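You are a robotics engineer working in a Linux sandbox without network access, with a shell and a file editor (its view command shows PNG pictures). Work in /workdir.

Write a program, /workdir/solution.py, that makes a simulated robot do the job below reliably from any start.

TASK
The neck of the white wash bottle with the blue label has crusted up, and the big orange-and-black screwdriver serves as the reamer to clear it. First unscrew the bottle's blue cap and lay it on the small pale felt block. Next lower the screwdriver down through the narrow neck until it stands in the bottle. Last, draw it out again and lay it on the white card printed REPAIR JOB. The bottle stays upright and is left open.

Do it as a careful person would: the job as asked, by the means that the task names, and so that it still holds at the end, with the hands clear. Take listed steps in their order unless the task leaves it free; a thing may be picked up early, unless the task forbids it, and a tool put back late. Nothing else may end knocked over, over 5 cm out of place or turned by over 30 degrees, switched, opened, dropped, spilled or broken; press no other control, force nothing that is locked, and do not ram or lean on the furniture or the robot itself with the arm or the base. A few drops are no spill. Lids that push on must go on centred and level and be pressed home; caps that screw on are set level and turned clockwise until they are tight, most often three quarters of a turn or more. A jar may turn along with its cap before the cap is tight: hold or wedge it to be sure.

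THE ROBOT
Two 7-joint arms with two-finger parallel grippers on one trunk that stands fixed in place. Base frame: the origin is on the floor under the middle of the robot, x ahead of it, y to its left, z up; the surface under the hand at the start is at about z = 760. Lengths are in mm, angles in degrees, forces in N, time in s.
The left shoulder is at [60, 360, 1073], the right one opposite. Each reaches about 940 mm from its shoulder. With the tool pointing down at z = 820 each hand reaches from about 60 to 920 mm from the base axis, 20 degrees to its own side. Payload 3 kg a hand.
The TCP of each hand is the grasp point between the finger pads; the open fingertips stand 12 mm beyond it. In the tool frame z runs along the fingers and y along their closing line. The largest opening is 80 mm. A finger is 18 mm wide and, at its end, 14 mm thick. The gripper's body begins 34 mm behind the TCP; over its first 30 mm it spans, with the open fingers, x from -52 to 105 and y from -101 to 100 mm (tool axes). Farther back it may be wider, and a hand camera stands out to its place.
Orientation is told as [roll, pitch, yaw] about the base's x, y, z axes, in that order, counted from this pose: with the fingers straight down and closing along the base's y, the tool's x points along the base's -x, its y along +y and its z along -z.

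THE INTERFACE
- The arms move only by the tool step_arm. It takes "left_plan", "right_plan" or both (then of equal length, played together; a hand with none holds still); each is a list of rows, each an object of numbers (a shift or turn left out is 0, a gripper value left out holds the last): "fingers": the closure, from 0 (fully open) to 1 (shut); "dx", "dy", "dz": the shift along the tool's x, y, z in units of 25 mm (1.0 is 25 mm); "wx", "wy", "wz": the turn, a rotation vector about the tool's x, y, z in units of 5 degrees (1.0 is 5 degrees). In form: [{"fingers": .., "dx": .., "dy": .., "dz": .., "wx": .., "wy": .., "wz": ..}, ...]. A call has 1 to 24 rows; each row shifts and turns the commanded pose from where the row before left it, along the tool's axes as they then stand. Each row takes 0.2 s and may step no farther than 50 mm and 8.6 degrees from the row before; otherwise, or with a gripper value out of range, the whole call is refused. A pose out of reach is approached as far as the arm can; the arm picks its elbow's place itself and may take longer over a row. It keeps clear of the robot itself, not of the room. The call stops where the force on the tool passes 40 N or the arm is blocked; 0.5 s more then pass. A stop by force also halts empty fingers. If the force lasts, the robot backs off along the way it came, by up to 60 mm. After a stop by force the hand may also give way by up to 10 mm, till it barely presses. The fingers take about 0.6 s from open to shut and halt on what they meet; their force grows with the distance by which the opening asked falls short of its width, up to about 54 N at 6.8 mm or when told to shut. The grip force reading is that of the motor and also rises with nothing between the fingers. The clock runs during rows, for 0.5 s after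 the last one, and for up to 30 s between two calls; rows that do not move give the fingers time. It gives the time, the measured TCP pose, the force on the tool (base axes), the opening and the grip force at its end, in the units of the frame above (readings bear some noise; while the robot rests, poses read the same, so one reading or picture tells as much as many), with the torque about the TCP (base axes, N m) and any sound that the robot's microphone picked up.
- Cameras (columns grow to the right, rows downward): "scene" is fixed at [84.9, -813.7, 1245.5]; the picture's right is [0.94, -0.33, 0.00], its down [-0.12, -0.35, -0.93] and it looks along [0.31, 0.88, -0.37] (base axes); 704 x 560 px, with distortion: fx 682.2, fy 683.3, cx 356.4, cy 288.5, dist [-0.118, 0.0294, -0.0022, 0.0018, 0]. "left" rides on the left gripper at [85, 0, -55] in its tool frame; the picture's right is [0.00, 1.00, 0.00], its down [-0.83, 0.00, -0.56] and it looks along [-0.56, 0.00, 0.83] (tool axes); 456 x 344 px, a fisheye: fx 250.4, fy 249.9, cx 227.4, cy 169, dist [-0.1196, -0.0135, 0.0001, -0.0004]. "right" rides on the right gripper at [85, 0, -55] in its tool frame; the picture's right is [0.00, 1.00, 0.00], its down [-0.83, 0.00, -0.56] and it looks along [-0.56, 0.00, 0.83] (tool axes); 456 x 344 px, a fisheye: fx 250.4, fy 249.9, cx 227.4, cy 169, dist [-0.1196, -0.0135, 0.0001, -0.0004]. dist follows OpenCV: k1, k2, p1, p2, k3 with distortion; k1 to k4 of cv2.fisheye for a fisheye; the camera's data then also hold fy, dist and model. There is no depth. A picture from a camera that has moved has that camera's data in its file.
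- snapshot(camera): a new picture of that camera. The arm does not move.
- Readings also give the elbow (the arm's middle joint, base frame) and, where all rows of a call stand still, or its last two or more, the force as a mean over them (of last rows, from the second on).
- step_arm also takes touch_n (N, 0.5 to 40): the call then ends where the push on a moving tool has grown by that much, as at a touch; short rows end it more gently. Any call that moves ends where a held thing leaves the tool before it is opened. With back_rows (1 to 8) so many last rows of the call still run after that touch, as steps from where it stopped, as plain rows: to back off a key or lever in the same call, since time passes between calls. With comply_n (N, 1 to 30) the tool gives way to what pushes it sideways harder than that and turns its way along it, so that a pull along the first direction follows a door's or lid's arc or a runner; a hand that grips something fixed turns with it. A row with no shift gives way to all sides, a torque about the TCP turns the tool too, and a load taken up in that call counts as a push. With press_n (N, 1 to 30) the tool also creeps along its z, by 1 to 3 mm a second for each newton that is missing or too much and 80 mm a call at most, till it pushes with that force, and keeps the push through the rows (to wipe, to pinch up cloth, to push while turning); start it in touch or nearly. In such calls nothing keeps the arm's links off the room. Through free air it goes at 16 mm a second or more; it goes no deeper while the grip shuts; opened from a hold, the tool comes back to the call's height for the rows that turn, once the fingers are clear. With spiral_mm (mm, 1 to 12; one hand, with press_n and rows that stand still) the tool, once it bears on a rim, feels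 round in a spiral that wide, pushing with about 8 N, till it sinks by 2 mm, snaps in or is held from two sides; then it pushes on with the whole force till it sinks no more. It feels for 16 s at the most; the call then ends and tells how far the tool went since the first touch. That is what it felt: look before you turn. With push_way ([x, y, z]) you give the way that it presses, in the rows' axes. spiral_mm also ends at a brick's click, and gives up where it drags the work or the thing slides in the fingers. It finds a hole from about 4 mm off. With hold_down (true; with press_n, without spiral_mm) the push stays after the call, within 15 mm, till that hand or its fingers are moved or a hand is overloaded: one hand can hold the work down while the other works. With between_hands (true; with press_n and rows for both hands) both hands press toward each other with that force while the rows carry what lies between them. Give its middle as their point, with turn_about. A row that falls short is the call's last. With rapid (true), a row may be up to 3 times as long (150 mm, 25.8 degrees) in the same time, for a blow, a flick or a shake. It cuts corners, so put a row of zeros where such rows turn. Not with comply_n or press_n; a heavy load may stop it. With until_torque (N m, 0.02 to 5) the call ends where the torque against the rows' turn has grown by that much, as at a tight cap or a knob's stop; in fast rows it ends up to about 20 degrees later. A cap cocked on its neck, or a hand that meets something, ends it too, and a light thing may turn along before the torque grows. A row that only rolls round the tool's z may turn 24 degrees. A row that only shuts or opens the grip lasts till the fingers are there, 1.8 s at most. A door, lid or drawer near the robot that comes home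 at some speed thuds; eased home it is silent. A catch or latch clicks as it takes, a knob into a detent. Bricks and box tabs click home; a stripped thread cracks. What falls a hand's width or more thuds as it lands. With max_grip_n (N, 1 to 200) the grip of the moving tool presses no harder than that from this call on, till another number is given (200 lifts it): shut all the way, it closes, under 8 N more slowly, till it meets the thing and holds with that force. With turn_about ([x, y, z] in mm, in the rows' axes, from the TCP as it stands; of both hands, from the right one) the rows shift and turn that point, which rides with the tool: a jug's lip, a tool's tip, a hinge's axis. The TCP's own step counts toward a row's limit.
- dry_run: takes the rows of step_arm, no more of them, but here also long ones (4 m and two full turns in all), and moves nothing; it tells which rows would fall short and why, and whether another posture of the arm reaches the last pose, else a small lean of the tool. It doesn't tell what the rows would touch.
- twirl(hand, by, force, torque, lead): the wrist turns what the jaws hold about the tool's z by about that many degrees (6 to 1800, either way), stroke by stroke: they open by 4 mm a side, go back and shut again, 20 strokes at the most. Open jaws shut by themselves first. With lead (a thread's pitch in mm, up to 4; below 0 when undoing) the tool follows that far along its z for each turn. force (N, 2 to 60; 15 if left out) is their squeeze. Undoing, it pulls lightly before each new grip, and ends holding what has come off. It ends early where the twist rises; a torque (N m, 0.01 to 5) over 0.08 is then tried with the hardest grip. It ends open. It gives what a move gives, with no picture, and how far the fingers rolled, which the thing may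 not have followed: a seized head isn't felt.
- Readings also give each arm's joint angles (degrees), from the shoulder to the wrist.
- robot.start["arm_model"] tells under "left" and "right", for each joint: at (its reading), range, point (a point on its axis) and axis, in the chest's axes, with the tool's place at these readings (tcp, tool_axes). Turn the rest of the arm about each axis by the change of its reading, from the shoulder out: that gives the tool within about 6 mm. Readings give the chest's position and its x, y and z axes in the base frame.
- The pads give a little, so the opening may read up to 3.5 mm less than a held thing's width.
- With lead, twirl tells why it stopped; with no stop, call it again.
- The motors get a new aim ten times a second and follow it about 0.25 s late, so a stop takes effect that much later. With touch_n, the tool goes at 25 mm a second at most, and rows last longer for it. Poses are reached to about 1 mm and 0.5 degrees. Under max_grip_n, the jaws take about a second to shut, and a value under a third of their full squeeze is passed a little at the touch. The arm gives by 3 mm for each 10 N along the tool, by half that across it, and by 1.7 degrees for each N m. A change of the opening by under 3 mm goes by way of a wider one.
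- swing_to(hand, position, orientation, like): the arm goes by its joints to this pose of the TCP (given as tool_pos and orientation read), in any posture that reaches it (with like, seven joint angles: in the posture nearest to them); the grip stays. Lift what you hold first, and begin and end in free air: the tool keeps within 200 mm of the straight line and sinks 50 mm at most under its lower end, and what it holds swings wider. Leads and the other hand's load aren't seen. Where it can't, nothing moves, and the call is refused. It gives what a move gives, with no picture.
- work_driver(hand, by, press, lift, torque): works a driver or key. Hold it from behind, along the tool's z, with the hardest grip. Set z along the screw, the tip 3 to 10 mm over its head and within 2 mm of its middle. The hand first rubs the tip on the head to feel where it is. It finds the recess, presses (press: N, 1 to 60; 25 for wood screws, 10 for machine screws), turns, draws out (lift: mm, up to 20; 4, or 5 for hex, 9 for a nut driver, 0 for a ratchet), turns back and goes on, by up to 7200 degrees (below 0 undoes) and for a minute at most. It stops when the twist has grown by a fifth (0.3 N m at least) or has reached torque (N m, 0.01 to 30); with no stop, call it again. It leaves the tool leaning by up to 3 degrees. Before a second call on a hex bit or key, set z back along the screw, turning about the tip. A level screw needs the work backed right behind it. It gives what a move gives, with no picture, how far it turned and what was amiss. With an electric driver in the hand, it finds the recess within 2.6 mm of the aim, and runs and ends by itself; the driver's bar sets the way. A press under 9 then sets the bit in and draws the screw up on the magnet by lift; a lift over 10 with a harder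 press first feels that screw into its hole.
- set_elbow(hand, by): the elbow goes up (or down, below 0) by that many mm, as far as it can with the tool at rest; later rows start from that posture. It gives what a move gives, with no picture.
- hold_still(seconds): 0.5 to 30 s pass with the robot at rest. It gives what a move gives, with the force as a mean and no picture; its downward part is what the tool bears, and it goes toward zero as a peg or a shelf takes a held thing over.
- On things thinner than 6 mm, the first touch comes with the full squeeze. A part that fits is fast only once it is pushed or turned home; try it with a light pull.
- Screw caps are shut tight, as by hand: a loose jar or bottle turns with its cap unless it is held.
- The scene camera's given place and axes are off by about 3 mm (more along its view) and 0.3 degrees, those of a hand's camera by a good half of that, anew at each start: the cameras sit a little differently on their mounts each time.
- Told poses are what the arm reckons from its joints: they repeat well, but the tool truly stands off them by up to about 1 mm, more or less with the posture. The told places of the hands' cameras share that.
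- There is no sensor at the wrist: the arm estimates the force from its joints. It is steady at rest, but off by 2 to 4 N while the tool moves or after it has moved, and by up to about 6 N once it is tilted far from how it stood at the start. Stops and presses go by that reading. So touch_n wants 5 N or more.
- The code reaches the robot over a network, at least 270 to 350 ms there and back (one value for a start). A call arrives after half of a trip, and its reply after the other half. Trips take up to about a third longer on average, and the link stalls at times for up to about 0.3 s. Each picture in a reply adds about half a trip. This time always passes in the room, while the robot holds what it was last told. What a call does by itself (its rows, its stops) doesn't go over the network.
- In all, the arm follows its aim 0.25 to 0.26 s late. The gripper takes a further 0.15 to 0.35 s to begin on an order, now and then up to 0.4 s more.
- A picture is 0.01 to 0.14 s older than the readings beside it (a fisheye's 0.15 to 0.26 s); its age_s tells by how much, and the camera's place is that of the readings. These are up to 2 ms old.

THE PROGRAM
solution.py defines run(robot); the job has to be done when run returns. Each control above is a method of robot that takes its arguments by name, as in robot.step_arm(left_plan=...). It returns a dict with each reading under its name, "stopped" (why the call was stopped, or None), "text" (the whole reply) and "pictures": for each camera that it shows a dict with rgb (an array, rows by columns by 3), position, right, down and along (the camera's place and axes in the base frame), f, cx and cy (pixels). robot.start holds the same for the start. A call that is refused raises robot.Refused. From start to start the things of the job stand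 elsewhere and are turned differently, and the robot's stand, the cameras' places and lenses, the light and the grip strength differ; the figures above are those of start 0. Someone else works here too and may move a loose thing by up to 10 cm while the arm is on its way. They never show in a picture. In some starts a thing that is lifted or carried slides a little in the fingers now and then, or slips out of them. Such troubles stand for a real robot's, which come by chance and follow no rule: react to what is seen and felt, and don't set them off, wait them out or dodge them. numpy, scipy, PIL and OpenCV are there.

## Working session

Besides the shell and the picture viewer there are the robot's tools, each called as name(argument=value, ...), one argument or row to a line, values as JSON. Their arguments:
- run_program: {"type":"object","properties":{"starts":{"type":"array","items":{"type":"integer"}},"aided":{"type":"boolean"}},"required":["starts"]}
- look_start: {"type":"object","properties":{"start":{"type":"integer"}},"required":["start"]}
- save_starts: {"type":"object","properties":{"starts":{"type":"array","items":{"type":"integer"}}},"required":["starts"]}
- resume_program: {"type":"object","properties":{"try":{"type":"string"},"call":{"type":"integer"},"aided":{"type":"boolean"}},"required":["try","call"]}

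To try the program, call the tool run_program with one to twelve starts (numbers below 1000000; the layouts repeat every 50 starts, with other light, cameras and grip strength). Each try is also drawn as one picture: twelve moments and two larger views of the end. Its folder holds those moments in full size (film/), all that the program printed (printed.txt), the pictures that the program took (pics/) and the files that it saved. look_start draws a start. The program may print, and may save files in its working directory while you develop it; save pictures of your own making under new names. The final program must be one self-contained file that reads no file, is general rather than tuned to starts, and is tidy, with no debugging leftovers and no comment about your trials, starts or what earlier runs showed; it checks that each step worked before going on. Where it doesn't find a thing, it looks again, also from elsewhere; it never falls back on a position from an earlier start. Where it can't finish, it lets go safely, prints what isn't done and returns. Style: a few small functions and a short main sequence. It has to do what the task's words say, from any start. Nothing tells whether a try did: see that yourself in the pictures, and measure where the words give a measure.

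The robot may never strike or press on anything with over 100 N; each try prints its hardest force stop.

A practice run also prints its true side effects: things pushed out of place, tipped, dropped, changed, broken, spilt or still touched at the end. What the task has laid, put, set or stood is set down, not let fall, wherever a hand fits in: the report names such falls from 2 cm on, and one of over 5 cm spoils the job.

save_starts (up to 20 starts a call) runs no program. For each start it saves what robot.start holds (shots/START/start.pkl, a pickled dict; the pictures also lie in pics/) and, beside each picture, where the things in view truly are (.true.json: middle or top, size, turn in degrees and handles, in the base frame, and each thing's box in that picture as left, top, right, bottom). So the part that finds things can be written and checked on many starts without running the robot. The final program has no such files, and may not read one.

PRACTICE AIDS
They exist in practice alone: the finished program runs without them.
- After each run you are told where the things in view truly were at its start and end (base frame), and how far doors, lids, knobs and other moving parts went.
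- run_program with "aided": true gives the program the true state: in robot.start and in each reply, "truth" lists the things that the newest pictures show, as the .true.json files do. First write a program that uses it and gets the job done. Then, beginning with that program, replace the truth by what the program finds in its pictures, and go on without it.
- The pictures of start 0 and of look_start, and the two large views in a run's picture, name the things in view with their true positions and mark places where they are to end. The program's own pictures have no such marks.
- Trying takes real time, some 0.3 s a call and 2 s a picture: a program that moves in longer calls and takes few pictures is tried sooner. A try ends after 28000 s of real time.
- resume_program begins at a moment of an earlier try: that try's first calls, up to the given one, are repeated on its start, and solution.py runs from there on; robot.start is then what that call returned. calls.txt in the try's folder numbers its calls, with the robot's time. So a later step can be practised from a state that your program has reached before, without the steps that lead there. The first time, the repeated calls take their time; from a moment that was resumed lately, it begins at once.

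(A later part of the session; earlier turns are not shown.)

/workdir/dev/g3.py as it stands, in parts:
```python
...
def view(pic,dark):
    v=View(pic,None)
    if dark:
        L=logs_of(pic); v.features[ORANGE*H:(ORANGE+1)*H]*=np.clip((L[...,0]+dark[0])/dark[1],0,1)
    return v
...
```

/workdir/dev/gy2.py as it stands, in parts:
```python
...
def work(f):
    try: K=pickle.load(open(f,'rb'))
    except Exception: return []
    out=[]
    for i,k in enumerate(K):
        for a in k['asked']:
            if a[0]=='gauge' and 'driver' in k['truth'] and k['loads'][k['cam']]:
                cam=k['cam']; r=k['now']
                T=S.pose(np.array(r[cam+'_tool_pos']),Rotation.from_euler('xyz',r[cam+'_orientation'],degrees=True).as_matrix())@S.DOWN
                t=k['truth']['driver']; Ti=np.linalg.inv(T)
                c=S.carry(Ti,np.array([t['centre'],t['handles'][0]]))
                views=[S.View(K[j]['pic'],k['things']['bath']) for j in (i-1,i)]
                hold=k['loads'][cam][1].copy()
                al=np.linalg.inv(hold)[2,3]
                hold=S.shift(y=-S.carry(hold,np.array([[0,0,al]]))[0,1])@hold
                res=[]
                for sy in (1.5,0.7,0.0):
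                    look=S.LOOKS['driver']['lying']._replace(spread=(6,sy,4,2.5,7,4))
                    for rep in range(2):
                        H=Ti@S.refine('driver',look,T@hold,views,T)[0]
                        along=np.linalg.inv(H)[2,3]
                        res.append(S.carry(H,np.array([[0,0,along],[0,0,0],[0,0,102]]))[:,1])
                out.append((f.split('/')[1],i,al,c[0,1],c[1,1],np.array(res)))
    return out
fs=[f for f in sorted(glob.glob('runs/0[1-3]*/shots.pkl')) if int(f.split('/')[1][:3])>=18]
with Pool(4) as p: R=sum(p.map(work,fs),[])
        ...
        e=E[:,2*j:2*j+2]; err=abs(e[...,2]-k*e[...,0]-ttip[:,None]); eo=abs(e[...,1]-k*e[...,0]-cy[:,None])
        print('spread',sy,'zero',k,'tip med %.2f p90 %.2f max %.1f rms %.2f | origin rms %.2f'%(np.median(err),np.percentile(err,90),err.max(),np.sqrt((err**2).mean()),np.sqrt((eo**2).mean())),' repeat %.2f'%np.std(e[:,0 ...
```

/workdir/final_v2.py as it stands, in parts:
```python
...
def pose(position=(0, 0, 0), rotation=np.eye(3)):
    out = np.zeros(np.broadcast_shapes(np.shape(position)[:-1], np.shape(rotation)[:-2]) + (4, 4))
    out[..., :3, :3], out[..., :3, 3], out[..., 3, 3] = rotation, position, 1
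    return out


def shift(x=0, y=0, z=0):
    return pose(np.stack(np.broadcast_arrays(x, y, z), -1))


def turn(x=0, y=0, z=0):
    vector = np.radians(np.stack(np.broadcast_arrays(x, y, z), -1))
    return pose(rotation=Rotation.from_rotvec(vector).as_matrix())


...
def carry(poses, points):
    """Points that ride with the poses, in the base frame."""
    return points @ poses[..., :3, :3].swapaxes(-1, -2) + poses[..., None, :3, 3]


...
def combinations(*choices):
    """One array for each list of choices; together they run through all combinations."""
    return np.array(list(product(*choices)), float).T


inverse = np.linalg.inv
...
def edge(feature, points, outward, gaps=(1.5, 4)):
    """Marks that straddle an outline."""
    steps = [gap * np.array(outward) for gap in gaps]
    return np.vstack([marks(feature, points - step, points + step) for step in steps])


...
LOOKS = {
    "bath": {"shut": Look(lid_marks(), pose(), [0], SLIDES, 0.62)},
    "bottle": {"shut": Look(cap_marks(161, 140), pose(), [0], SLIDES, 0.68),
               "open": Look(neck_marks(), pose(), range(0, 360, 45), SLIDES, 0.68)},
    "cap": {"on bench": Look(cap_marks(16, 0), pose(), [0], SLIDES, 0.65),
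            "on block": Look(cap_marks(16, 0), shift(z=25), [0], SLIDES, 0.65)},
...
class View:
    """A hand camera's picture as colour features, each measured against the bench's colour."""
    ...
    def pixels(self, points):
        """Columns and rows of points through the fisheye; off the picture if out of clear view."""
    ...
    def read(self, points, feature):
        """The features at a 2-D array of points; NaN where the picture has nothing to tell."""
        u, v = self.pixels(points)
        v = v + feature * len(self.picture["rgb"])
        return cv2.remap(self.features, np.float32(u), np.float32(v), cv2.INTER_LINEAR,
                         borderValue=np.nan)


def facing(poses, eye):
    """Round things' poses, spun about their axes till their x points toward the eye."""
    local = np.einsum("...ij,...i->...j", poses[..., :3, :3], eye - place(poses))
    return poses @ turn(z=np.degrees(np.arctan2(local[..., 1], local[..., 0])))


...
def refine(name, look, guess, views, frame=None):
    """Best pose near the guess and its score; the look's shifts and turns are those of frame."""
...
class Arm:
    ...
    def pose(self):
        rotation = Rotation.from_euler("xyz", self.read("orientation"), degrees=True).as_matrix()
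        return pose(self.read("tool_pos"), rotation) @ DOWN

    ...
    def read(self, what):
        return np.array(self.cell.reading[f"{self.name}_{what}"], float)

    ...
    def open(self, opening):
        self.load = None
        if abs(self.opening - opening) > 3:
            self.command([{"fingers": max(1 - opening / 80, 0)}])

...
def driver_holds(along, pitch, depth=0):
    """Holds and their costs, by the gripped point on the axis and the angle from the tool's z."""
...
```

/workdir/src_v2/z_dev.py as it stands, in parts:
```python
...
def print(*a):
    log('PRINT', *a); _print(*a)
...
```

View /workdir/dev/o.png

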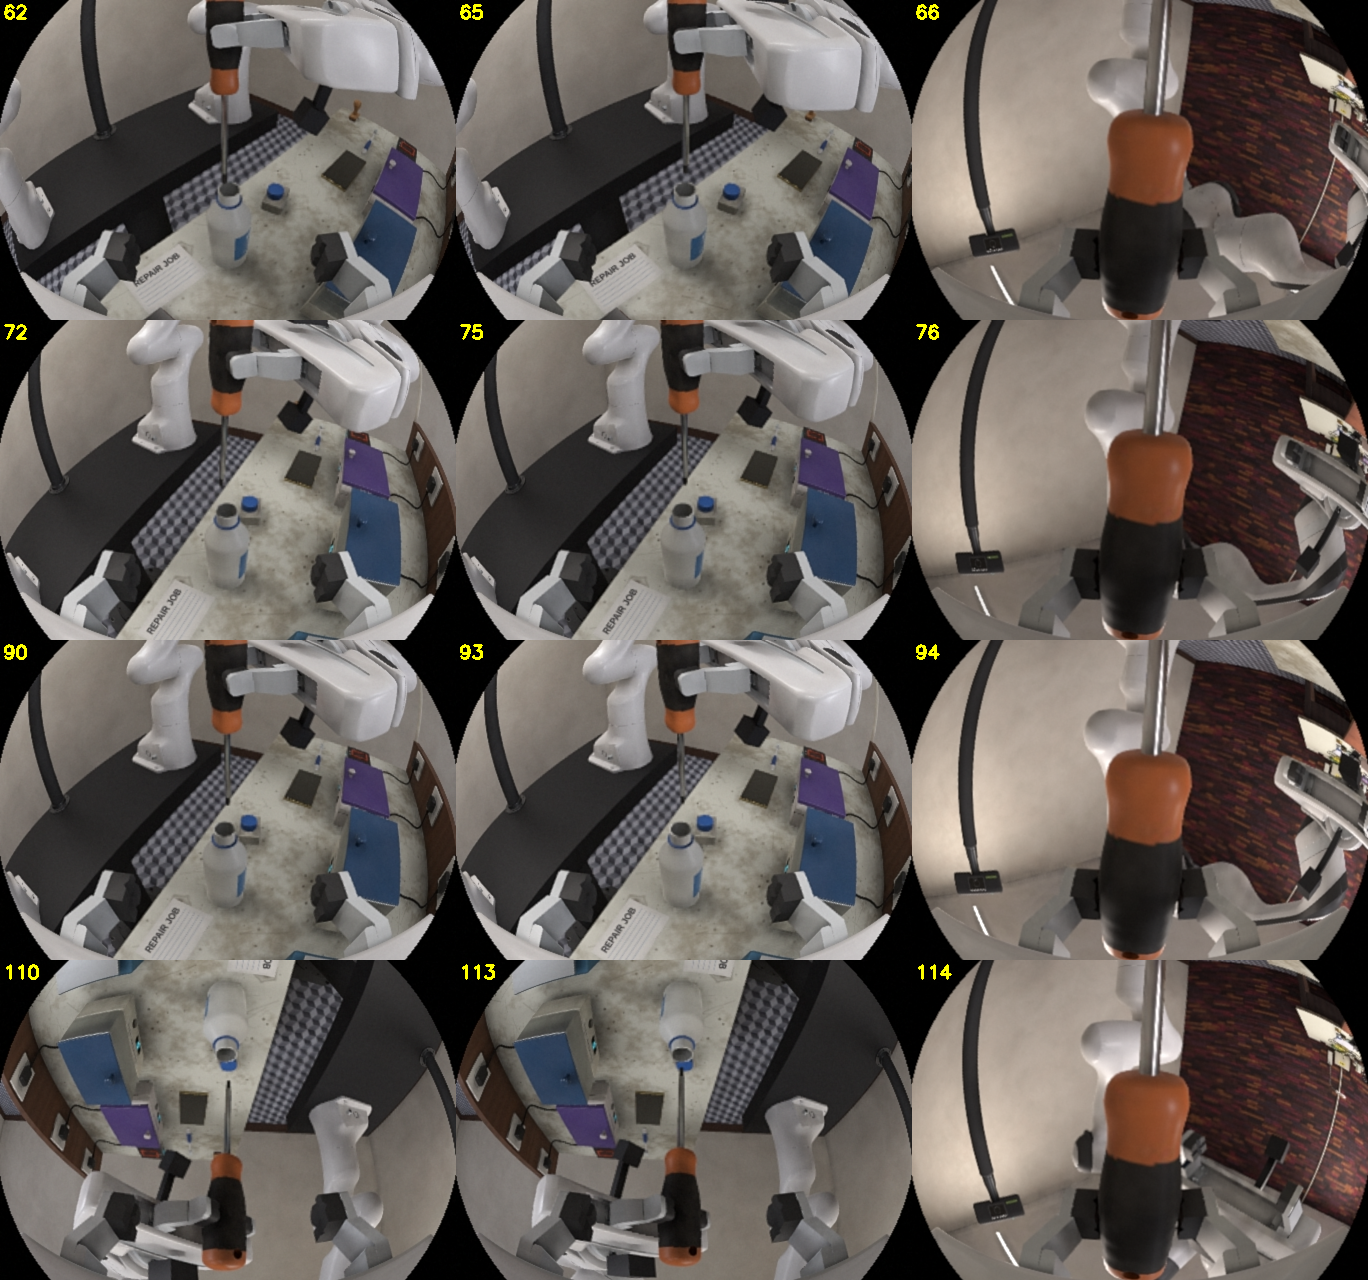

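```bash
cd /workdir && cat > dev/gz.py <<'E'
import sys,glob,json,cv2,numpy as np
sys.path.insert(0,'/workdir')
import final_v2 as S
def pics(run):
    d=glob.glob(f'/workdir/runs/{run}')[0]
    calls=[l.split() for l in open(d+'/calls.txt')]; calls=[(int(c[0]),c[3]) for c in calls if len(c)>3 and c[0].isdigit()]
    snaps=[n for n,k in calls if k=='snapshot']
    return dict(zip(snaps,[f for f in sorted(glob.glob(d+'/pics/*.png')) if '/000_' not in f]))
def load(f):
    p=json.load(open(f[:-4]+'.json')); p['rgb']=cv2.imread(f)[...,::-1].copy(); return p
def tool(p):
    C=S.pose(np.array(p['position']),np.array([p[n] for n in('right','down','along')]).T)
    a=np.arctan2(.56,.83)
    M=S.pose((85,0,-55),np.array([(0,1,0),(-np.cos(a),0,-np.sin(a)),(-np.sin(a),0,np.cos(a))]).T)
    return C@np.linalg.inv(M)
def draw(view,at,box,z=2):
    im=cv2.resize(view.picture['rgb'][...,::-1],None,fx=z,fy=z,interpolation=cv2.INTER_CUBIC)
    F=S.facing(at,view.eye)
    pts=[(0,s*r,h) for h,r in [(-94,14.5),(-89,15.5),(-75,16),(-55,16),(-35,14.5),(-20,12.7),(-13,12.7),(-6,12.3)]+[(h,3) for h in range(10,103,10)] for s in(-1,1)]+[(0,0,102)]
    u,v=view.pixels(S.carry(F,np.array(pts,float)))
    for a,b in zip(u,v): cv2.circle(im,(int((a+.5)*z),int((b+.5)*z)),2,(0,255,0),-1)
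    return im[box[1]*z:box[3]*z,box[0]*z:box[2]*z]
if __name__=='__main__':
    ims=[]
    for run,pairs,along in (('038_start171',[(75,76),(93,94),(113,114)],-50),('036_start163',[(81,82)],-30)):
        P=pics(run)
        for a,b in pairs:
            views=[S.View(load(P[n]),None) for n in(a,b)]; T=tool(views[1].picture)
            hold=S.driver_holds(np.array(along),np.array(71),2)[0]
            look=S.LOOKS['driver']['lying']._replace(spread=(6,1.5,4,2.5,7,4))
            at=T@hold
            for rep in range(3):
                at,sc=S.refine('driver',look,at,views,T); H=np.linalg.inv(T)@at; al=np.linalg.inv(H)[2,3]
                print(run,a,'%.2f'%sc,'y grip/origin/tip',S.carry(H,np.array([[0,0,al],[0,0,0],[0,0,102]]))[:,1].round(1),'tip',S.carry(at,np.array([[0,0,102.]]))[0].round(1))
            ims+=[draw(views[0],at,(190,0,270,330)),draw(views[1],at,(175,0,295,330))]
    cv2.imwrite('/workdir/dev/o.png',np.hstack(ims))
E
python dev/gz.py
```

```text
038_start171 75 0.47 y grip/origin/tip [-3.   4.4 16.9] tip [ 4.128e+02 -6.000e-01  9.388e+02]
038_start171 75 0.42 y grip/origin/tip [-4.3  5.1 21.1] tip [416.4  -2.9 938.2]
038_start171 75 0.44 y grip/origin/tip [-5.   5.5 23.3] tip [418.4  -4.  938. ]
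038_start171 93 0.44 y grip/origin/tip [-4.6  4.9 20.7] tip [416.8  -3.1 937.4]
038_start171 93 0.46 y grip/origin/tip [-6.2  5.5 24.9] tip [417.8  -8.  936.8]
038_start171 93 0.47 y grip/origin/tip [-5.8  5.3 23.9] tip [418.   -6.5 937.1]
038_start171 113 0.59 y grip/origin/tip [0.9 2.5 5.5] tip [4.218e+02 1.000e-01 9.386e+02]
038_start171 113 0.59 y grip/origin/tip [0.8 2.5 5.6] tip [ 4.215e+02 -4.000e-01  9.388e+02]
038_start171 113 0.59 y grip/origin/tip [0.6 2.4 5.9] tip [ 4.215e+02 -8.000e-01  9.387e+02]
036_start163 81 0.55 y grip/origin/tip [-2.2 -1.6 -0. ] tip [441.3 -85.7 937. ]
036_start163 81 0.55 y grip/origin/tip [-2.3 -1.7  0. ] tip [441.3 -85.9 936.9]
036_start163 81 0.55 y grip/origin/tip [-2.3 -1.7  0. ] tip [441.3 -85.8 936.9]
```

View /workdir/dev/o.png

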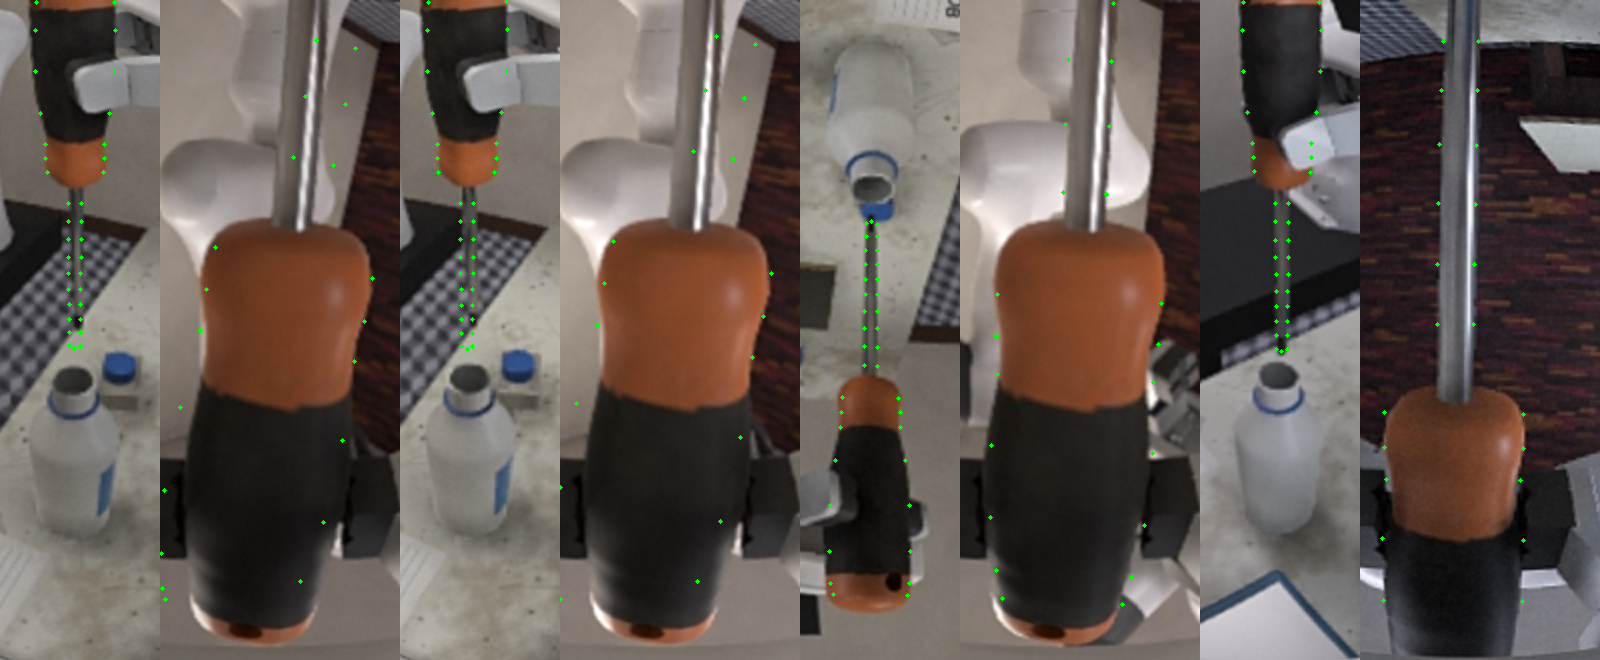

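```bash
cd /workdir && cat > dev/cal.py <<'E'
import sys,glob,pickle,json,cv2,numpy as np
sys.path.insert(0,'/workdir'); sys.path.insert(0,'/workdir/dev')
import final_v2 as S
from gz import load,tool
def offset(p,T,opening=80,full=False):
    view=S.View(p,None)
    y,z=S.combinations(np.arange(-3,24,.5),np.arange(-14,15))
    offs=np.arange(-5,5.01,.1)
    sides=[view.read(S.carry(T@S.shift(9,offs),np.c_[0*y,s*(opening/2+y),z]),S.EDGE) for s in(-1,1)]
    sc=np.nanmean(sides[0]*sides[1],1)
    return (offs,sc) if full else offs[sc.argmax()]
if __name__=='__main__':
    out={}
    for d in sorted(glob.glob('runs/0[1-3]*')):
        if int(d[5:8])<18 or not glob.glob(d+'/shots.pkl'): continue
        K=pickle.load(open(d+'/shots.pkl','rb'))
        for cam in('left','right'):
            f=f'{d}/pics/000_{cam}.png'
            try: p=load(f)
            except Exception: continue
            o=offset(p,tool(p))
            others=[offset(k['pic'],tool(k['pic']),k['now'][cam+'_gripper_width']) for k in K if k['cam']==cam and not k['loads'][cam]][:5]
            out[d[5:],cam]=(o,others)
    pickle.dump(out,open('dev/cal.pkl','wb'))
    o=np.array([v[0] for v in out.values()]); print(len(o),'mean %.2f std %.2f'%(o.mean(),o.std()))
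    dv=np.array([v[0]-np.median(v[1]) for v in out.values() if len(v[1])>2]); print('start vs later: std %.2f max %.2f'%(dv.std(),abs(dv).max()))
    for k,v in out.items():
        if k[0] in('037_start163','031_start126','025_start118') or (len(v[1])>2 and abs(v[0]-np.median(v[1]))>.45): print(k,round(v[0],1),np.round(v[1],1))
E
time python dev/cal.py
```

```text
120 mean 0.19 std 1.60
start vs later: std 1.41 max 7.40
('023_start124', 'right') 5.0 [ 0.1 -0.   0.1  0.1 -0. ]
('025_start118', 'left') 0.6 [0.6 0.6 0.5 0.6 0.6]
('025_start118', 'right') 0.6 [0.6 0.6 0.6]
('028_start134', 'right') 5.0 [-2.4 -2.4 -2.4 -2.4 -2.4]
('028_start153', 'left') -4.9 [-0.3 -0.3 -0.3 -0.3 -0.3]
('028_start156', 'right') 5.0 [-1. -1. -1. -1. -1.]
('031_start126', 'left') -0.2 [-0.3 -0.2 -0.2 -0.2 -0.2]
('031_start126', 'right') -0.7 [-0.8 -0.8 -0.8 -0.8 -0.8]
('031_start42', 'left') 4.7 [-1.4 -1.4 -1.4 -1.4 -1.4]
('031_start42', 'right') 5.0 [-0.4 -0.4 -0.4 -0.4 -0.4]
('034_start69', 'left') 2.7 [-1.6 -1.5 -1.5 -1.5 -1.5]
('034_start69', 'right') 5.0 [-0.1 -0.1 -0.1 -0.2 -0.1]
('037_start163', 'left') -2.5 [-2.5 -2.5 -2.5 -2.5 -2.6]
('037_start163', 'right') 0.8 [0.8 0.7 0.7 0.7 0.7]
real	0m56.160s
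user	0m53.084s
sys	0m4.097s
```

```bash
cd /workdir && cat > dev/cal2.py <<'E'
import sys,glob,pickle,json,cv2,numpy as np
sys.path.insert(0,'/workdir'); sys.path.insert(0,'/workdir/dev')
import final_v2 as S
from gz import load,tool
from multiprocessing import Pool
offs=np.arange(-5,5.01,.1)
def variants(f):
    p=load(f); T=tool(p); view=S.View(p,None); res=[]
    for ys,zs in (((-3,24),(-14,15)),((-3,32),(-30,15))):
        y,z=S.combinations(np.arange(*ys,.5),np.arange(*zs))
        a,b=[view.read(S.carry(T@S.shift(9,offs),np.c_[0*y,s*(40+y),z]),S.EDGE) for s in(-1,1)]
        for sc in (np.nanmean(a*b,1),-np.nanmean(abs(a-b),1),np.nanmean(a*b,1)-np.nanmean(a,1)*np.nanmean(b,1)):
            res.append(offs[sc.argmax()])
    return res
fs=[f for f in sorted(glob.glob('runs/*/pics/000_[lr]*.png')+glob.glob('shots/*/pics/000_[lr]*.png')) if 'runs' not in f or open(f.split('/pics')[0]+'/calls.txt').read().count('\n')>0]
seen={}
for f in fs:
    st=f.split('/')[1].split('start')[-1]; seen.setdefault((st,f[-8:]),f)
fs=list(seen.values())
with Pool(4) as P: R=np.array(P.map(variants,fs))
ref=np.median(R,1); print(len(fs),'std',ref.std().round(2),'mean',ref.mean().round(2),'max',abs(ref).max())
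print('bad per variant',(abs(R-ref[:,None])>.35).sum(0))
for f,r in zip(fs,R):
    if np.ptp(r[[1,2,4,5]])>.5: print(f,r.round(1))
E
time python dev/cal2.py
```

```text
Traceback (most recent call last):
  File "/workdir/dev/cal2.py", line 15, in <module>
    fs=[f for f in sorted(glob.glob('runs/*/pics/000_[lr]*.png')+glob.glob('shots/*/pics/000_[lr]*.png')) if 'runs' not in f or open(f.split('/pics')[0]+'/calls.txt').read().count('\n')>0]
                                                                                                                                ~~~~^^^^^^^^^^^^^^^^^^^^^^^^^^^^^^^^^^
FileNotFoundError: [Errno 2] No such file or directory: 'runs/002_start1/calls.txt'

real	0m0.493s
user	0m0.617s
sys	0m0.065s
```

```bash
cd /workdir && sed -i "s/^fs=\[f for f in sorted.*/fs=sorted(glob.glob('runs\/*\/pics\/000_[lr]*.png')+glob.glob('shots\/*\/pics\/000_[lr]*.png'))/" dev/cal2.py && time python dev/cal2.py
```

```text
294 std 1.04 mean -0.01 max 2.9000000000000075
bad per variant [26  0  0  5  1  0]
runs/002_start1/pics/000_left.png [ 0.5  0.3  0.3 -5.  -3.4  0.3]
real	0m14.027s
user	0m24.058s
sys	0m3.245s
```

```bash
cd /workdir && cat > dev/gy3.py <<'E'
import sys,glob,pickle,numpy as np
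sys.path.insert(0,'/workdir'); sys.path.insert(0,'/workdir/dev')
import final_v2 as S
from scipy.spatial.transform import Rotation
from multiprocessing import Pool
CAL={k:(np.median(v[1]) if len(v[1])>1 else v[0]) for k,v in pickle.load(open('dev/cal.pkl','rb')).items()}
def cal(p,o): return dict(p,position=np.array(p['position'])-o*np.array(p['right']))
base=S.LOOKS['driver']['lying']
def fl(gaps,*st): return np.vstack([S.edge(f,np.array([(0,s*r,z)]),(0,s,0),gaps) for f,z,r in st for s in(-1,1)])
FRONT=((S.ORANGE,-20,12.7),(S.ORANGE,-13,12.7),(S.ORANGE,-6,12.3))
fine=base._replace(marks=np.vstack([base.marks,fl((.7,),*FRONT)]))
V=[('as is',0,base,1.5),('cal free',1,base,1.5),('cal pinned',1,base,0),('cal .4',1,base,.4),('cal pinned fine',1,fine,0)]
def work(f):
    try: K=pickle.load(open(f,'rb'))
    except Exception: return []
    out=[]; run=f.split('/')[1]
    for i,k in enumerate(K):
        for a in k['asked']:
            if a[0]=='gauge' and 'driver' in k['truth'] and k['loads'][k['cam']]:
                cam=k['cam']; r=k['now']
                T=S.pose(np.array(r[cam+'_tool_pos']),Rotation.from_euler('xyz',r[cam+'_orientation'],degrees=True).as_matrix())@S.DOWN
                t=k['truth']['driver']; Ti=np.linalg.inv(T)
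                c=S.carry(Ti,np.array([t['centre'],t['handles'][0]]))
                views=[[S.View(cal(K[j]['pic'],m*CAL[run,K[j]['cam']]),None) for j in (i-1,i)] for m in(0,1)]
                hold=k['loads'][cam][1].copy()
                al=np.linalg.inv(hold)[2,3]
                hold=S.shift(y=-S.carry(hold,np.array([[0,0,al]]))[0,1])@hold
                res=[];poses=[]
                for name,m,look,sy in V:
                    for rep in range(2):
                        F,sc=S.refine('driver',look._replace(spread=(6,sy,4,2.5,7,4)),T@hold,views[m],T); H=Ti@F
                        along=np.linalg.inv(H)[2,3]
                        res.append([*S.carry(H,np.array([[0,0,along],[0,0,0],[0,0,102]]))[:,1],sc]); poses.append(F)
                out.append((run,i,al,c[0,1],c[1,1],np.array(res),poses))
    return out
if __name__=='__main__':
    fs=[f for f in sorted(glob.glob('runs/0[1-3]*/shots.pkl')) if int(f.split('/')[1][:3])>=18]
    with Pool(4) as p: R=sum(p.map(work,fs),[])
    pickle.dump(R,open('dev/gy3.pkl','wb'))
    cy=np.array([r[3] for r in R]); hy=np.array([r[4] for r in R]); E=np.array([r[5] for r in R])
    ttip=cy+(cy-hy)*102/57
    for j,v in enumerate(V):
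        e=E[:,2*j:2*j+2]; err=abs(e[...,2]-ttip[:,None]); eo=abs(e[...,1]-cy[:,None])
        print('%-16s'%v[0],'tip med %.2f p90 %.2f max %.1f rms %.2f | origin rms %.2f'%(np.median(err),np.percentile(err,90),err.max(),np.sqrt((err**2).mean()),np.sqrt((eo**2).mean())),' repeat %.2f'%np.std(e[:,0,2]-e[:,1,2]),'g %.2f'%e[...,0].std(),'score min %.2f'%e[...,3].min())
    for n in np.argsort(-abs(E[:,4,2]-ttip))[:10]: print(R[n][:2],round(R[n][2]),'true %.1f'%ttip[n],E[n,::2,2].round(1))
E
time python dev/gy3.py
```

```text
multiprocessing.pool.RemoteTraceback: 
"""
Traceback (most recent call last):
  File "/workdir/dev/gy3.py", line 24, in work
    views=[[S.View(cal(K[j]['pic'],m*CAL[run,K[j]['cam']]),None) for j in (i-1,i)] for m in(0,1)]
                                     ~~~^^^^^^^^^^^^^^^^^
KeyError: ('027_start126', 'right')
"""

The above exception was the direct cause of the following exception:

Traceback (most recent call last):
  File "/workdir/dev/gy3.py", line 38, in <module>
    with Pool(4) as p: R=sum(p.map(work,fs),[])
                             ~~~~~^^^^^^^^^
KeyError: ('027_start126', 'right')

real	0m30.156s
user	0m57.116s
sys	0m1.402s
```

```bash
cd /workdir && sed -i "s/    out=\[\]; run=f.split('\/')\[1\]/&\n    if (run,'left') not in CAL or (run,'right') not in CAL: return []/" dev/gy3.py && time python dev/gy3.py
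```

```text
as is            tip med 1.97 p90 5.11 max 14.8 rms 3.22 | origin rms 1.65  repeat 1.41 g 1.62 score min 0.38
cal free         tip med 1.57 p90 4.21 max 14.0 rms 3.00 | origin rms 1.19  repeat 0.65 g 1.18 score min 0.34
cal pinned       tip med 1.37 p90 3.80 max 22.6 rms 3.33 | origin rms 1.21  repeat 0.52 g 0.55 score min 0.32
cal .4           tip med 1.56 p90 4.43 max 21.7 rms 3.24 | origin rms 1.26  repeat 0.76 g 1.06 score min 0.34
cal pinned fine  tip med 1.42 p90 3.88 max 20.2 rms 3.30 | origin rms 1.20  repeat 0.54 g 0.49 score min 0.35
('031_start126', 29) -49 true -9.3 [-4.1  2.3 13.3 12.4 10.9]
('021_start116', 26) -20 true 8.0 [-1.1 -1.6 -1.6 -1.3 -1.4]
('031_start126', 27) -51 true -7.6 [1.1 1.7 1.9 0.6 2.8]
('031_start126', 24) -50 true -8.5 [-2.4 -2.5  0.6 -2.3 -0.1]
('031_start126', 22) -51 true -9.1 [-4.5 -2.3 -0.4 -2.9 -0.1]
('021_start116', 28) -20 true 7.2 [-1.  -1.4 -0.1 -1.1 -0.3]
('023_start125', 20) -53 true 9.1 [2.2 2.6 2.  2.5 2.1]
('023_start125', 18) -50 true 7.8 [1.6 2.6 1.9 2.1 1.8]
('023_start121', 20) -61 true -1.4 [-1.2 -5.2 -6.4 -5.9 -5.7]
('023_start121', 22) -61 true -3.0 [-6.3 -7.1 -7.  -6.6 -7.8]
real	0m29.475s
user	0m55.920s
sys	0m1.125s
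```

```bash
cd /workdir && cat > dev/gz2.py <<'E'
import sys,pickle,cv2,numpy as np
sys.path.insert(0,'/workdir'); sys.path.insert(0,'/workdir/dev')
import final_v2 as S
from gz import *
from gy3 import cal,CAL,base
from cal import offset
ims=[]
R=pickle.load(open('dev/gy3.pkl','rb'))
for run,i in(('031_start126',29),('023_start121',22)):
    K=pickle.load(open(f'runs/{run}/shots.pkl','rb')); F=[r for r in R if r[:2]==(run,i)][0][6][4]
    v=[S.View(cal(K[j]['pic'],CAL[run,K[j]['cam']]),None) for j in(i-1,i)]
    ims+=[draw(v[0],F,(190,0,270,330)),draw(v[1],F,(175,0,295,330))]
P=pics('038_start171'); off={c:offset(p,tool(p)) for c in('left','right') for p in[load(f'runs/038_start171/pics/000_{c}.png')]}; print(off)
for a,b in [(62,63),(65,66),(72,73),(75,76),(90,91),(93,94),(110,111),(113,114)]:
    views=[S.View(cal(load(P[n]),off[P[n].split('_')[-1][:-4]]),None) for n in(a,b)]; T=tool(load(P[b]))
    at=T@S.driver_holds(np.array(-50),np.array(71),2)[0]; o=[]
    for rep in range(3):
        at,sc=S.refine('driver',base._replace(spread=(6,0,4,2.5,7,4)),at,views,T); H=np.linalg.inv(T)@at; al=np.linalg.inv(H)[2,3]
        o.append(('%.2f'%sc,S.carry(H,np.array([[0,0,al],[0,0,102]]))[:,1].round(1).tolist()))
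    print(a,o)
    if a in(75,93): ims+=[draw(views[0],at,(190,0,270,330)),draw(views[1],at,(175,0,295,330))]
cv2.imwrite('/workdir/dev/o.png',np.hstack(ims))
E
python dev/gz2.py
```

```text
{'left': np.float64(-0.20000000000001705), 'right': np.float64(3.2999999999999705)}
62 [('0.50', [-0.9, 11.4]), ('0.51', [-2.3, 12.9]), ('0.51', [-2.3, 12.9])]
65 [('0.53', [-0.8, 12.3]), ('0.54', [0.3, 10.5]), ('0.55', [0.8, 10.0])]
72 [('0.45', [-1.3, 15.7]), ('0.48', [-2.8, 18.2]), ('0.49', [-2.8, 18.1])]
75 [('0.41', [-0.7, 12.7]), ('0.41', [-1.9, 15.1]), ('0.41', [-2.6, 15.4])]
90 [('0.41', [-0.9, 11.3]), ('0.44', [-1.0, 10.4]), ('0.43', [-2.0, 14.4])]
93 [('0.40', [-0.6, 10.3]), ('0.40', [-1.9, 13.3]), ('0.45', [-2.7, 15.5])]
110 [('0.50', [-0.7, 11.5]), ('0.55', [-1.3, 8.5]), ('0.55', [-1.4, 8.6])]
113 [('0.47', [-0.7, 10.5]), ('0.52', [-0.6, 7.4]), ('0.53', [-0.5, 7.5])]
```

View /workdir/dev/o.png

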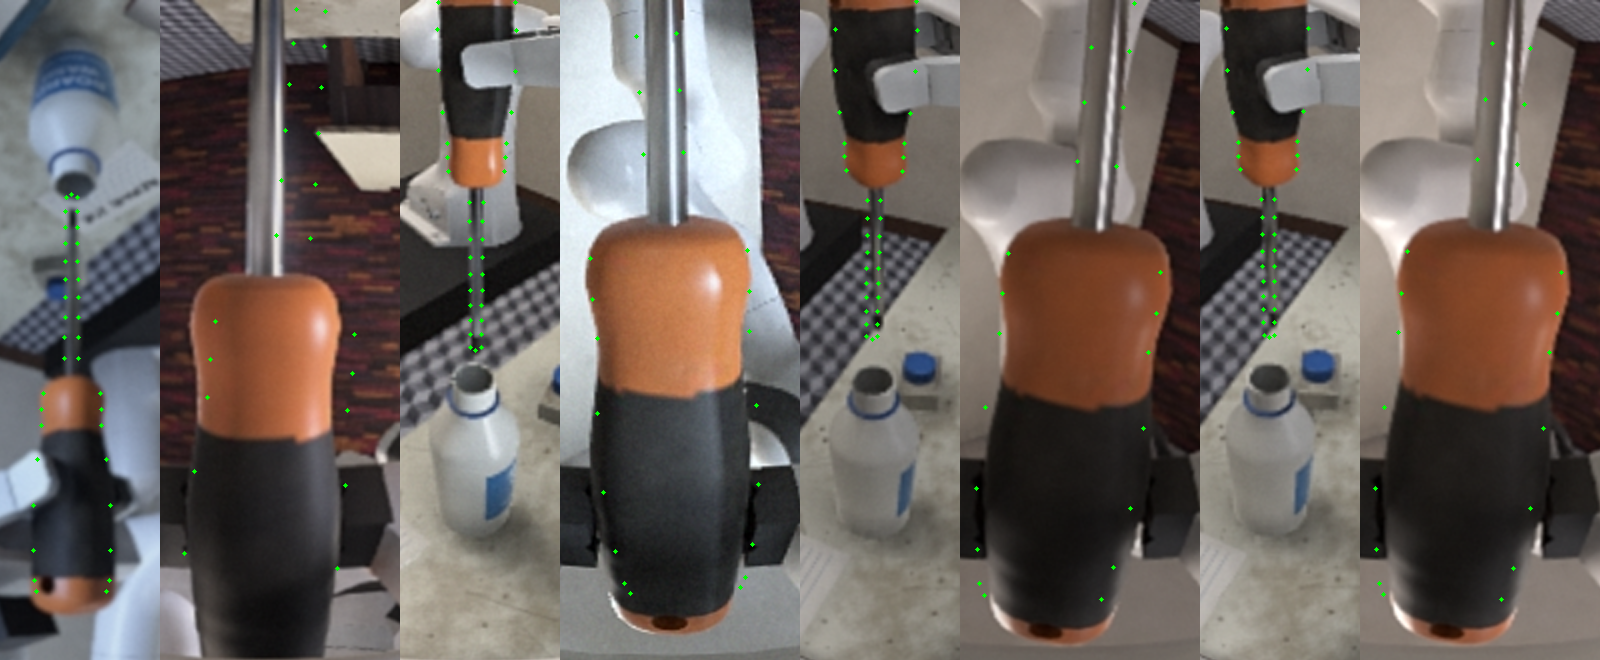

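```bash
cd /workdir && cat > dev/sy.py <<'E'
import sys,glob,pickle,cv2,numpy as np
sys.path.insert(0,'/workdir'); sys.path.insert(0,'/workdir/dev')
import final_v2 as S
from final_v2 import shift,turn,carry,combinations,inverse
from gz import pics,load,tool,draw
from cal import offset
from gy3 import CAL
from multiprocessing import Pool
def band(*parts):
    return np.vstack([combinations([0],np.arange(*r),np.arange(*z)).T for r,z in parts])
BANDS={'both':band(((10.5,15.5,.25),(-22,-3,3)),((2.4,4.2,.25),(6,80,3))),
       'long':band(((10.5,17.5,.25),(-42,-3,3)),((2.4,4.2,.25),(6,80,2))),}
def sym(view,held,along,B,ys,mode):
    y,lean=combinations(ys,np.arange(-8,8.01,.2))
    P=held@shift(y=y,z=along)@turn(x=lean)@shift(z=-along)
    a,b=(np.nan_to_num(view.read(carry(P,B*(1,s,1)),S.EDGE)) for s in(-1,1))
    if mode=='prod': sc=(a*b).mean(1)
    if mode=='min': sc=np.minimum(a,b).mean(1)
    if mode=='cov': sc=(a*b).mean(1)-a.mean(1)*b.mean(1)
    k=sc.argmax(); return y[k],lean[k],P[k]
VAR=[(b,m,free) for b in BANDS for m in('prod','min','cov') for free in(1,0)]
def one(job):
    name,pic,T,hold,off,tt=job
    view=S.View(pic,None); al=inverse(hold)[2,3]
    z=hold[:3,2]*(1,0,1); pitch=np.degrees(np.arctan2(z[0],z[2])); g=carry(hold,np.array([[0,0,al]]))[0]*(1,0,1)
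    H=S.pose(g)@turn(y=pitch)@shift(z=-al); res=[];Ps=[]
    for b,m,free in VAR:
        y,lean,P=sym(view,T@H,al,BANDS[b],np.arange(-4,4.01,.2) if free else off+np.arange(-.8,.81,.2),m)
        tip=carry(inverse(T)@P,np.array([[0,0,102.]]))[0,1]; res.append((y-off,tip-y,tip-off)); Ps.append(P)
    return name,al,tt,np.array(res),Ps,pic
def jobs():
    J=[]
    for f in sorted(glob.glob('runs/0[1-3]*/shots.pkl')):
        run=f.split('/')[1]
        if (run,'left') not in CAL or (run,'right') not in CAL: continue
        K=pickle.load(open(f,'rb')); slip='slipped' in open(f'runs/{run}/printed.txt').read()
        for i,k in enumerate(K):
            if any(a[0]=='gauge' for a in k['asked']) and 'driver' in k['truth'] and k['loads'][k['cam']]:
                T=tool(k['pic']); r=k['now']; cam=k['cam']
                T=S.pose(np.array(r[cam+'_tool_pos']),S.Rotation.from_euler('xyz',r[cam+'_orientation'],degrees=True).as_matrix())@S.DOWN
                t=k['truth']['driver']; cy,hy=carry(inverse(T),np.array([t['centre'],t['handles'][0]]))[:,1]
                J.append(((run,i),k['pic'],T,k['loads'][cam][1],CAL[run,cam],np.nan if slip else cy+(cy-hy)*102/57))
    P=pics('038_start171')
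    for n in(63,66,73,76,91,94,111,114):
        p=load(P[n]); J.append((('171',n),p,tool(p),S.driver_holds(np.array(-50),np.array(71),2)[0],-.2,np.nan))
    return J
if __name__=='__main__':
    with Pool(4) as p: R=p.map(one,jobs())
    pickle.dump(R,open('dev/sy.pkl','wb'))
    tt=np.array([r[2] for r in R]); E=np.array([r[3] for r in R]); ok=np.isfinite(tt); cons=np.median(E[:,:,2],1)
    for j,v in enumerate(VAR):
        s=''
        for c,n in((1,'zeroed'),(2,'calib')):
            e=abs(E[ok,j,c]-tt[ok]); s+=' | %s med %.2f p90 %.2f max %.1f'%(n,np.median(e),np.percentile(e,90),e.max())
        print(v,'g %.2f'%E[:,j,0].std(),s,'| off consensus >2:',(abs(E[:,j,2]-cons)>2).sum(),'of',len(R))
    for r in R:
        if r[0][0] in('171','031_start126','023_start121'): print(r[0],r[3][:,2].round(0))
E
time python dev/sy.py
```

```text
('both', 'prod', 1) g 1.06  | zeroed med 1.02 p90 3.60 max 21.9 | calib med 1.04 p90 2.60 max 18.1 | off consensus >2: 4 of 122
('both', 'prod', 0) g 0.51  | zeroed med 0.99 p90 2.30 max 4.0 | calib med 1.02 p90 2.11 max 3.4 | off consensus >2: 2 of 122
('both', 'min', 1) g 0.99  | zeroed med 1.16 p90 3.42 max 16.7 | calib med 1.16 p90 2.59 max 12.9 | off consensus >2: 2 of 122
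('both', 'min', 0) g 0.50  | zeroed med 1.07 p90 2.54 max 6.6 | calib med 1.05 p90 2.29 max 5.8 | off consensus >2: 2 of 122
('both', 'cov', 1) g 1.13  | zeroed med 1.27 p90 4.08 max 24.8 | calib med 1.17 p90 2.99 max 27.7 | off consensus >2: 10 of 122
('both', 'cov', 0) g 0.48  | zeroed med 1.18 p90 2.61 max 19.8 | calib med 1.13 p90 2.97 max 19.0 | off consensus >2: 7 of 122
('long', 'prod', 1) g 0.79  | zeroed med 1.13 p90 2.99 max 14.5 | calib med 1.05 p90 2.44 max 13.3 | off consensus >2: 2 of 122
('long', 'prod', 0) g 0.46  | zeroed med 1.02 p90 2.17 max 13.4 | calib med 0.95 p90 2.30 max 12.6 | off consensus >2: 3 of 122
('long', 'min', 1) g 0.80  | zeroed med 1.05 p90 3.21 max 14.5 | calib med 1.03 p90 2.59 max 13.1 | off consensus >2: 2 of 122
('long', 'min', 0) g 0.44  | zeroed med 1.05 p90 2.10 max 13.4 | calib med 0.95 p90 2.28 max 12.6 | off consensus >2: 0 of 122
('long', 'cov', 1) g 0.75  | zeroed med 1.26 p90 11.39 max 27.5 | calib med 1.11 p90 11.93 max 26.7 | off consensus >2: 14 of 122
('long', 'cov', 0) g 0.46  | zeroed med 1.00 p90 5.33 max 27.5 | calib med 1.03 p90 4.97 max 26.7 | off consensus >2: 12 of 122
('023_start121', 20) [-3. -3. -3. -3. -3. -3. -3. -3.  4. -3. -3. -3.]
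('023_start121', 22) [-3. -3. -3. -3. -3. -3. -3. -3. -3. -3. -3. -3.]
('031_start126', 22) [2. 2. 2. 2. 2. 2. 1. 1. 1. 1. 1. 1.]
('031_start126', 24) [1. 1. 1. 1. 1. 1. 1. 1. 1. 1. 1. 1.]
('031_start126', 27) [2. 2. 2. 2. 2. 2. 2. 2. 2. 2. 2. 2.]
('031_start126', 29) [1. 1. 1. 1. 1. 1. 1. 1. 1. 1. 1. 1.]
('171', 63) [11. 11. 11. 11. 11. 11. 11. 11. 11. 11. 11. 11.]
('171', 66) [11. 11. 11. 11. 21. 11. 11. 11. 12. 12. 12. 12.]
('171', 73) [11. 11. 11. 11. 12. 12. 12. 12. 12. 12. 12. 12.]
('171', 76) [10. 10. 10. 10. 12. 12. 11. 11. 12. 12. 12. 12.]
('171', 91) [ 9.  9.  9.  9.  9.  9.  9.  9. 11. 11. 11. 11.]
('171', 94) [10. 10. 10. 10. 10. 10.  9.  9. 10. 10. 10. 10.]
('171', 111) [7. 8. 8. 8. 8. 8. 9. 9. 9. 9. 9. 9.]
('171', 114) [7. 7. 7. 7. 7. 7. 8. 8. 8. 8. 8. 8.]
real	1m41.090s
user	2m50.710s
sys	0m26.322s
```

```bash
cd /workdir && cat > dev/cal3.py <<'E'
import sys,glob,pickle,json,cv2,numpy as np
sys.path.insert(0,'/workdir'); sys.path.insert(0,'/workdir/dev')
import final_v2 as S
from gz import load,tool
from multiprocessing import Pool
offs=np.arange(-5,5.01,.1)
B=[((-3,24,.5),(-14,15,1)),((-1.5,1.5,.25),(-8,12,1)),((-2,8,.25),(-8,12,1)),((-1,20,.25),(-10,10,2)),((0,16,.25),(-14,8,2)),((2,24,.25),(-24,4,2)),((-1,14,.25),(-8,9,2))]
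def variants(f):
    p=load(f); T=tool(p); view=S.View(p,None); res=[]
    for j,(ys,zs) in enumerate(B):
        y,z=S.combinations(np.arange(*ys),np.arange(*zs))
        a,b=[view.read(S.carry(T@S.shift(9,offs),np.c_[0*y,s*(40+y),z]),S.EDGE) for s in(-1,1)]
        res.append(offs[(-np.nanmean(abs(a-b),1) if j==0 else np.nanmean(a*b,1)).argmax()])
    return res
fs=sorted(glob.glob('runs/*/pics/000_[lr]*.png')+glob.glob('shots/*/pics/000_[lr]*.png'))
seen={}
for f in fs:
    st=f.split('/')[1].split('start')[-1]; seen.setdefault((st,f[-8:]),f)
fs=list(seen.values())
with Pool(4) as P: R=np.array(P.map(variants,fs))
d=abs(R-R[:,:1]); print(len(fs),'bad',(d>.35).sum(0),'max',d.max(0).round(1),'rms',np.sqrt((d**2).mean(0)).round(2))
E
python dev/cal3.py; cat dev/ed.py
```

```text
294 bad [  0 188 241  18  17  11  74] max [0.  7.9 7.9 7.4 7.4 7.6 7.9] rms [0.   3.45 4.92 1.44 1.43 1.1  2.59]
def sub(fn,a,b):
    s=open(fn).read(); assert s.count(a)==1,(fn,a,s.count(a)); open(fn,'w').write(s.replace(a,b))
def cut(fn,a,b,new):
    s=open(fn).read(); i=s.index(a); j=s.index(b,i); open(fn,'w').write(s[:i]+new+s[j:])
A,B,C,D,E,Z=['/workdir/src/'+n+'.py' for n in 'a_geometry b_vision c_solids d_arm e_job z_dev'.split()]
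```

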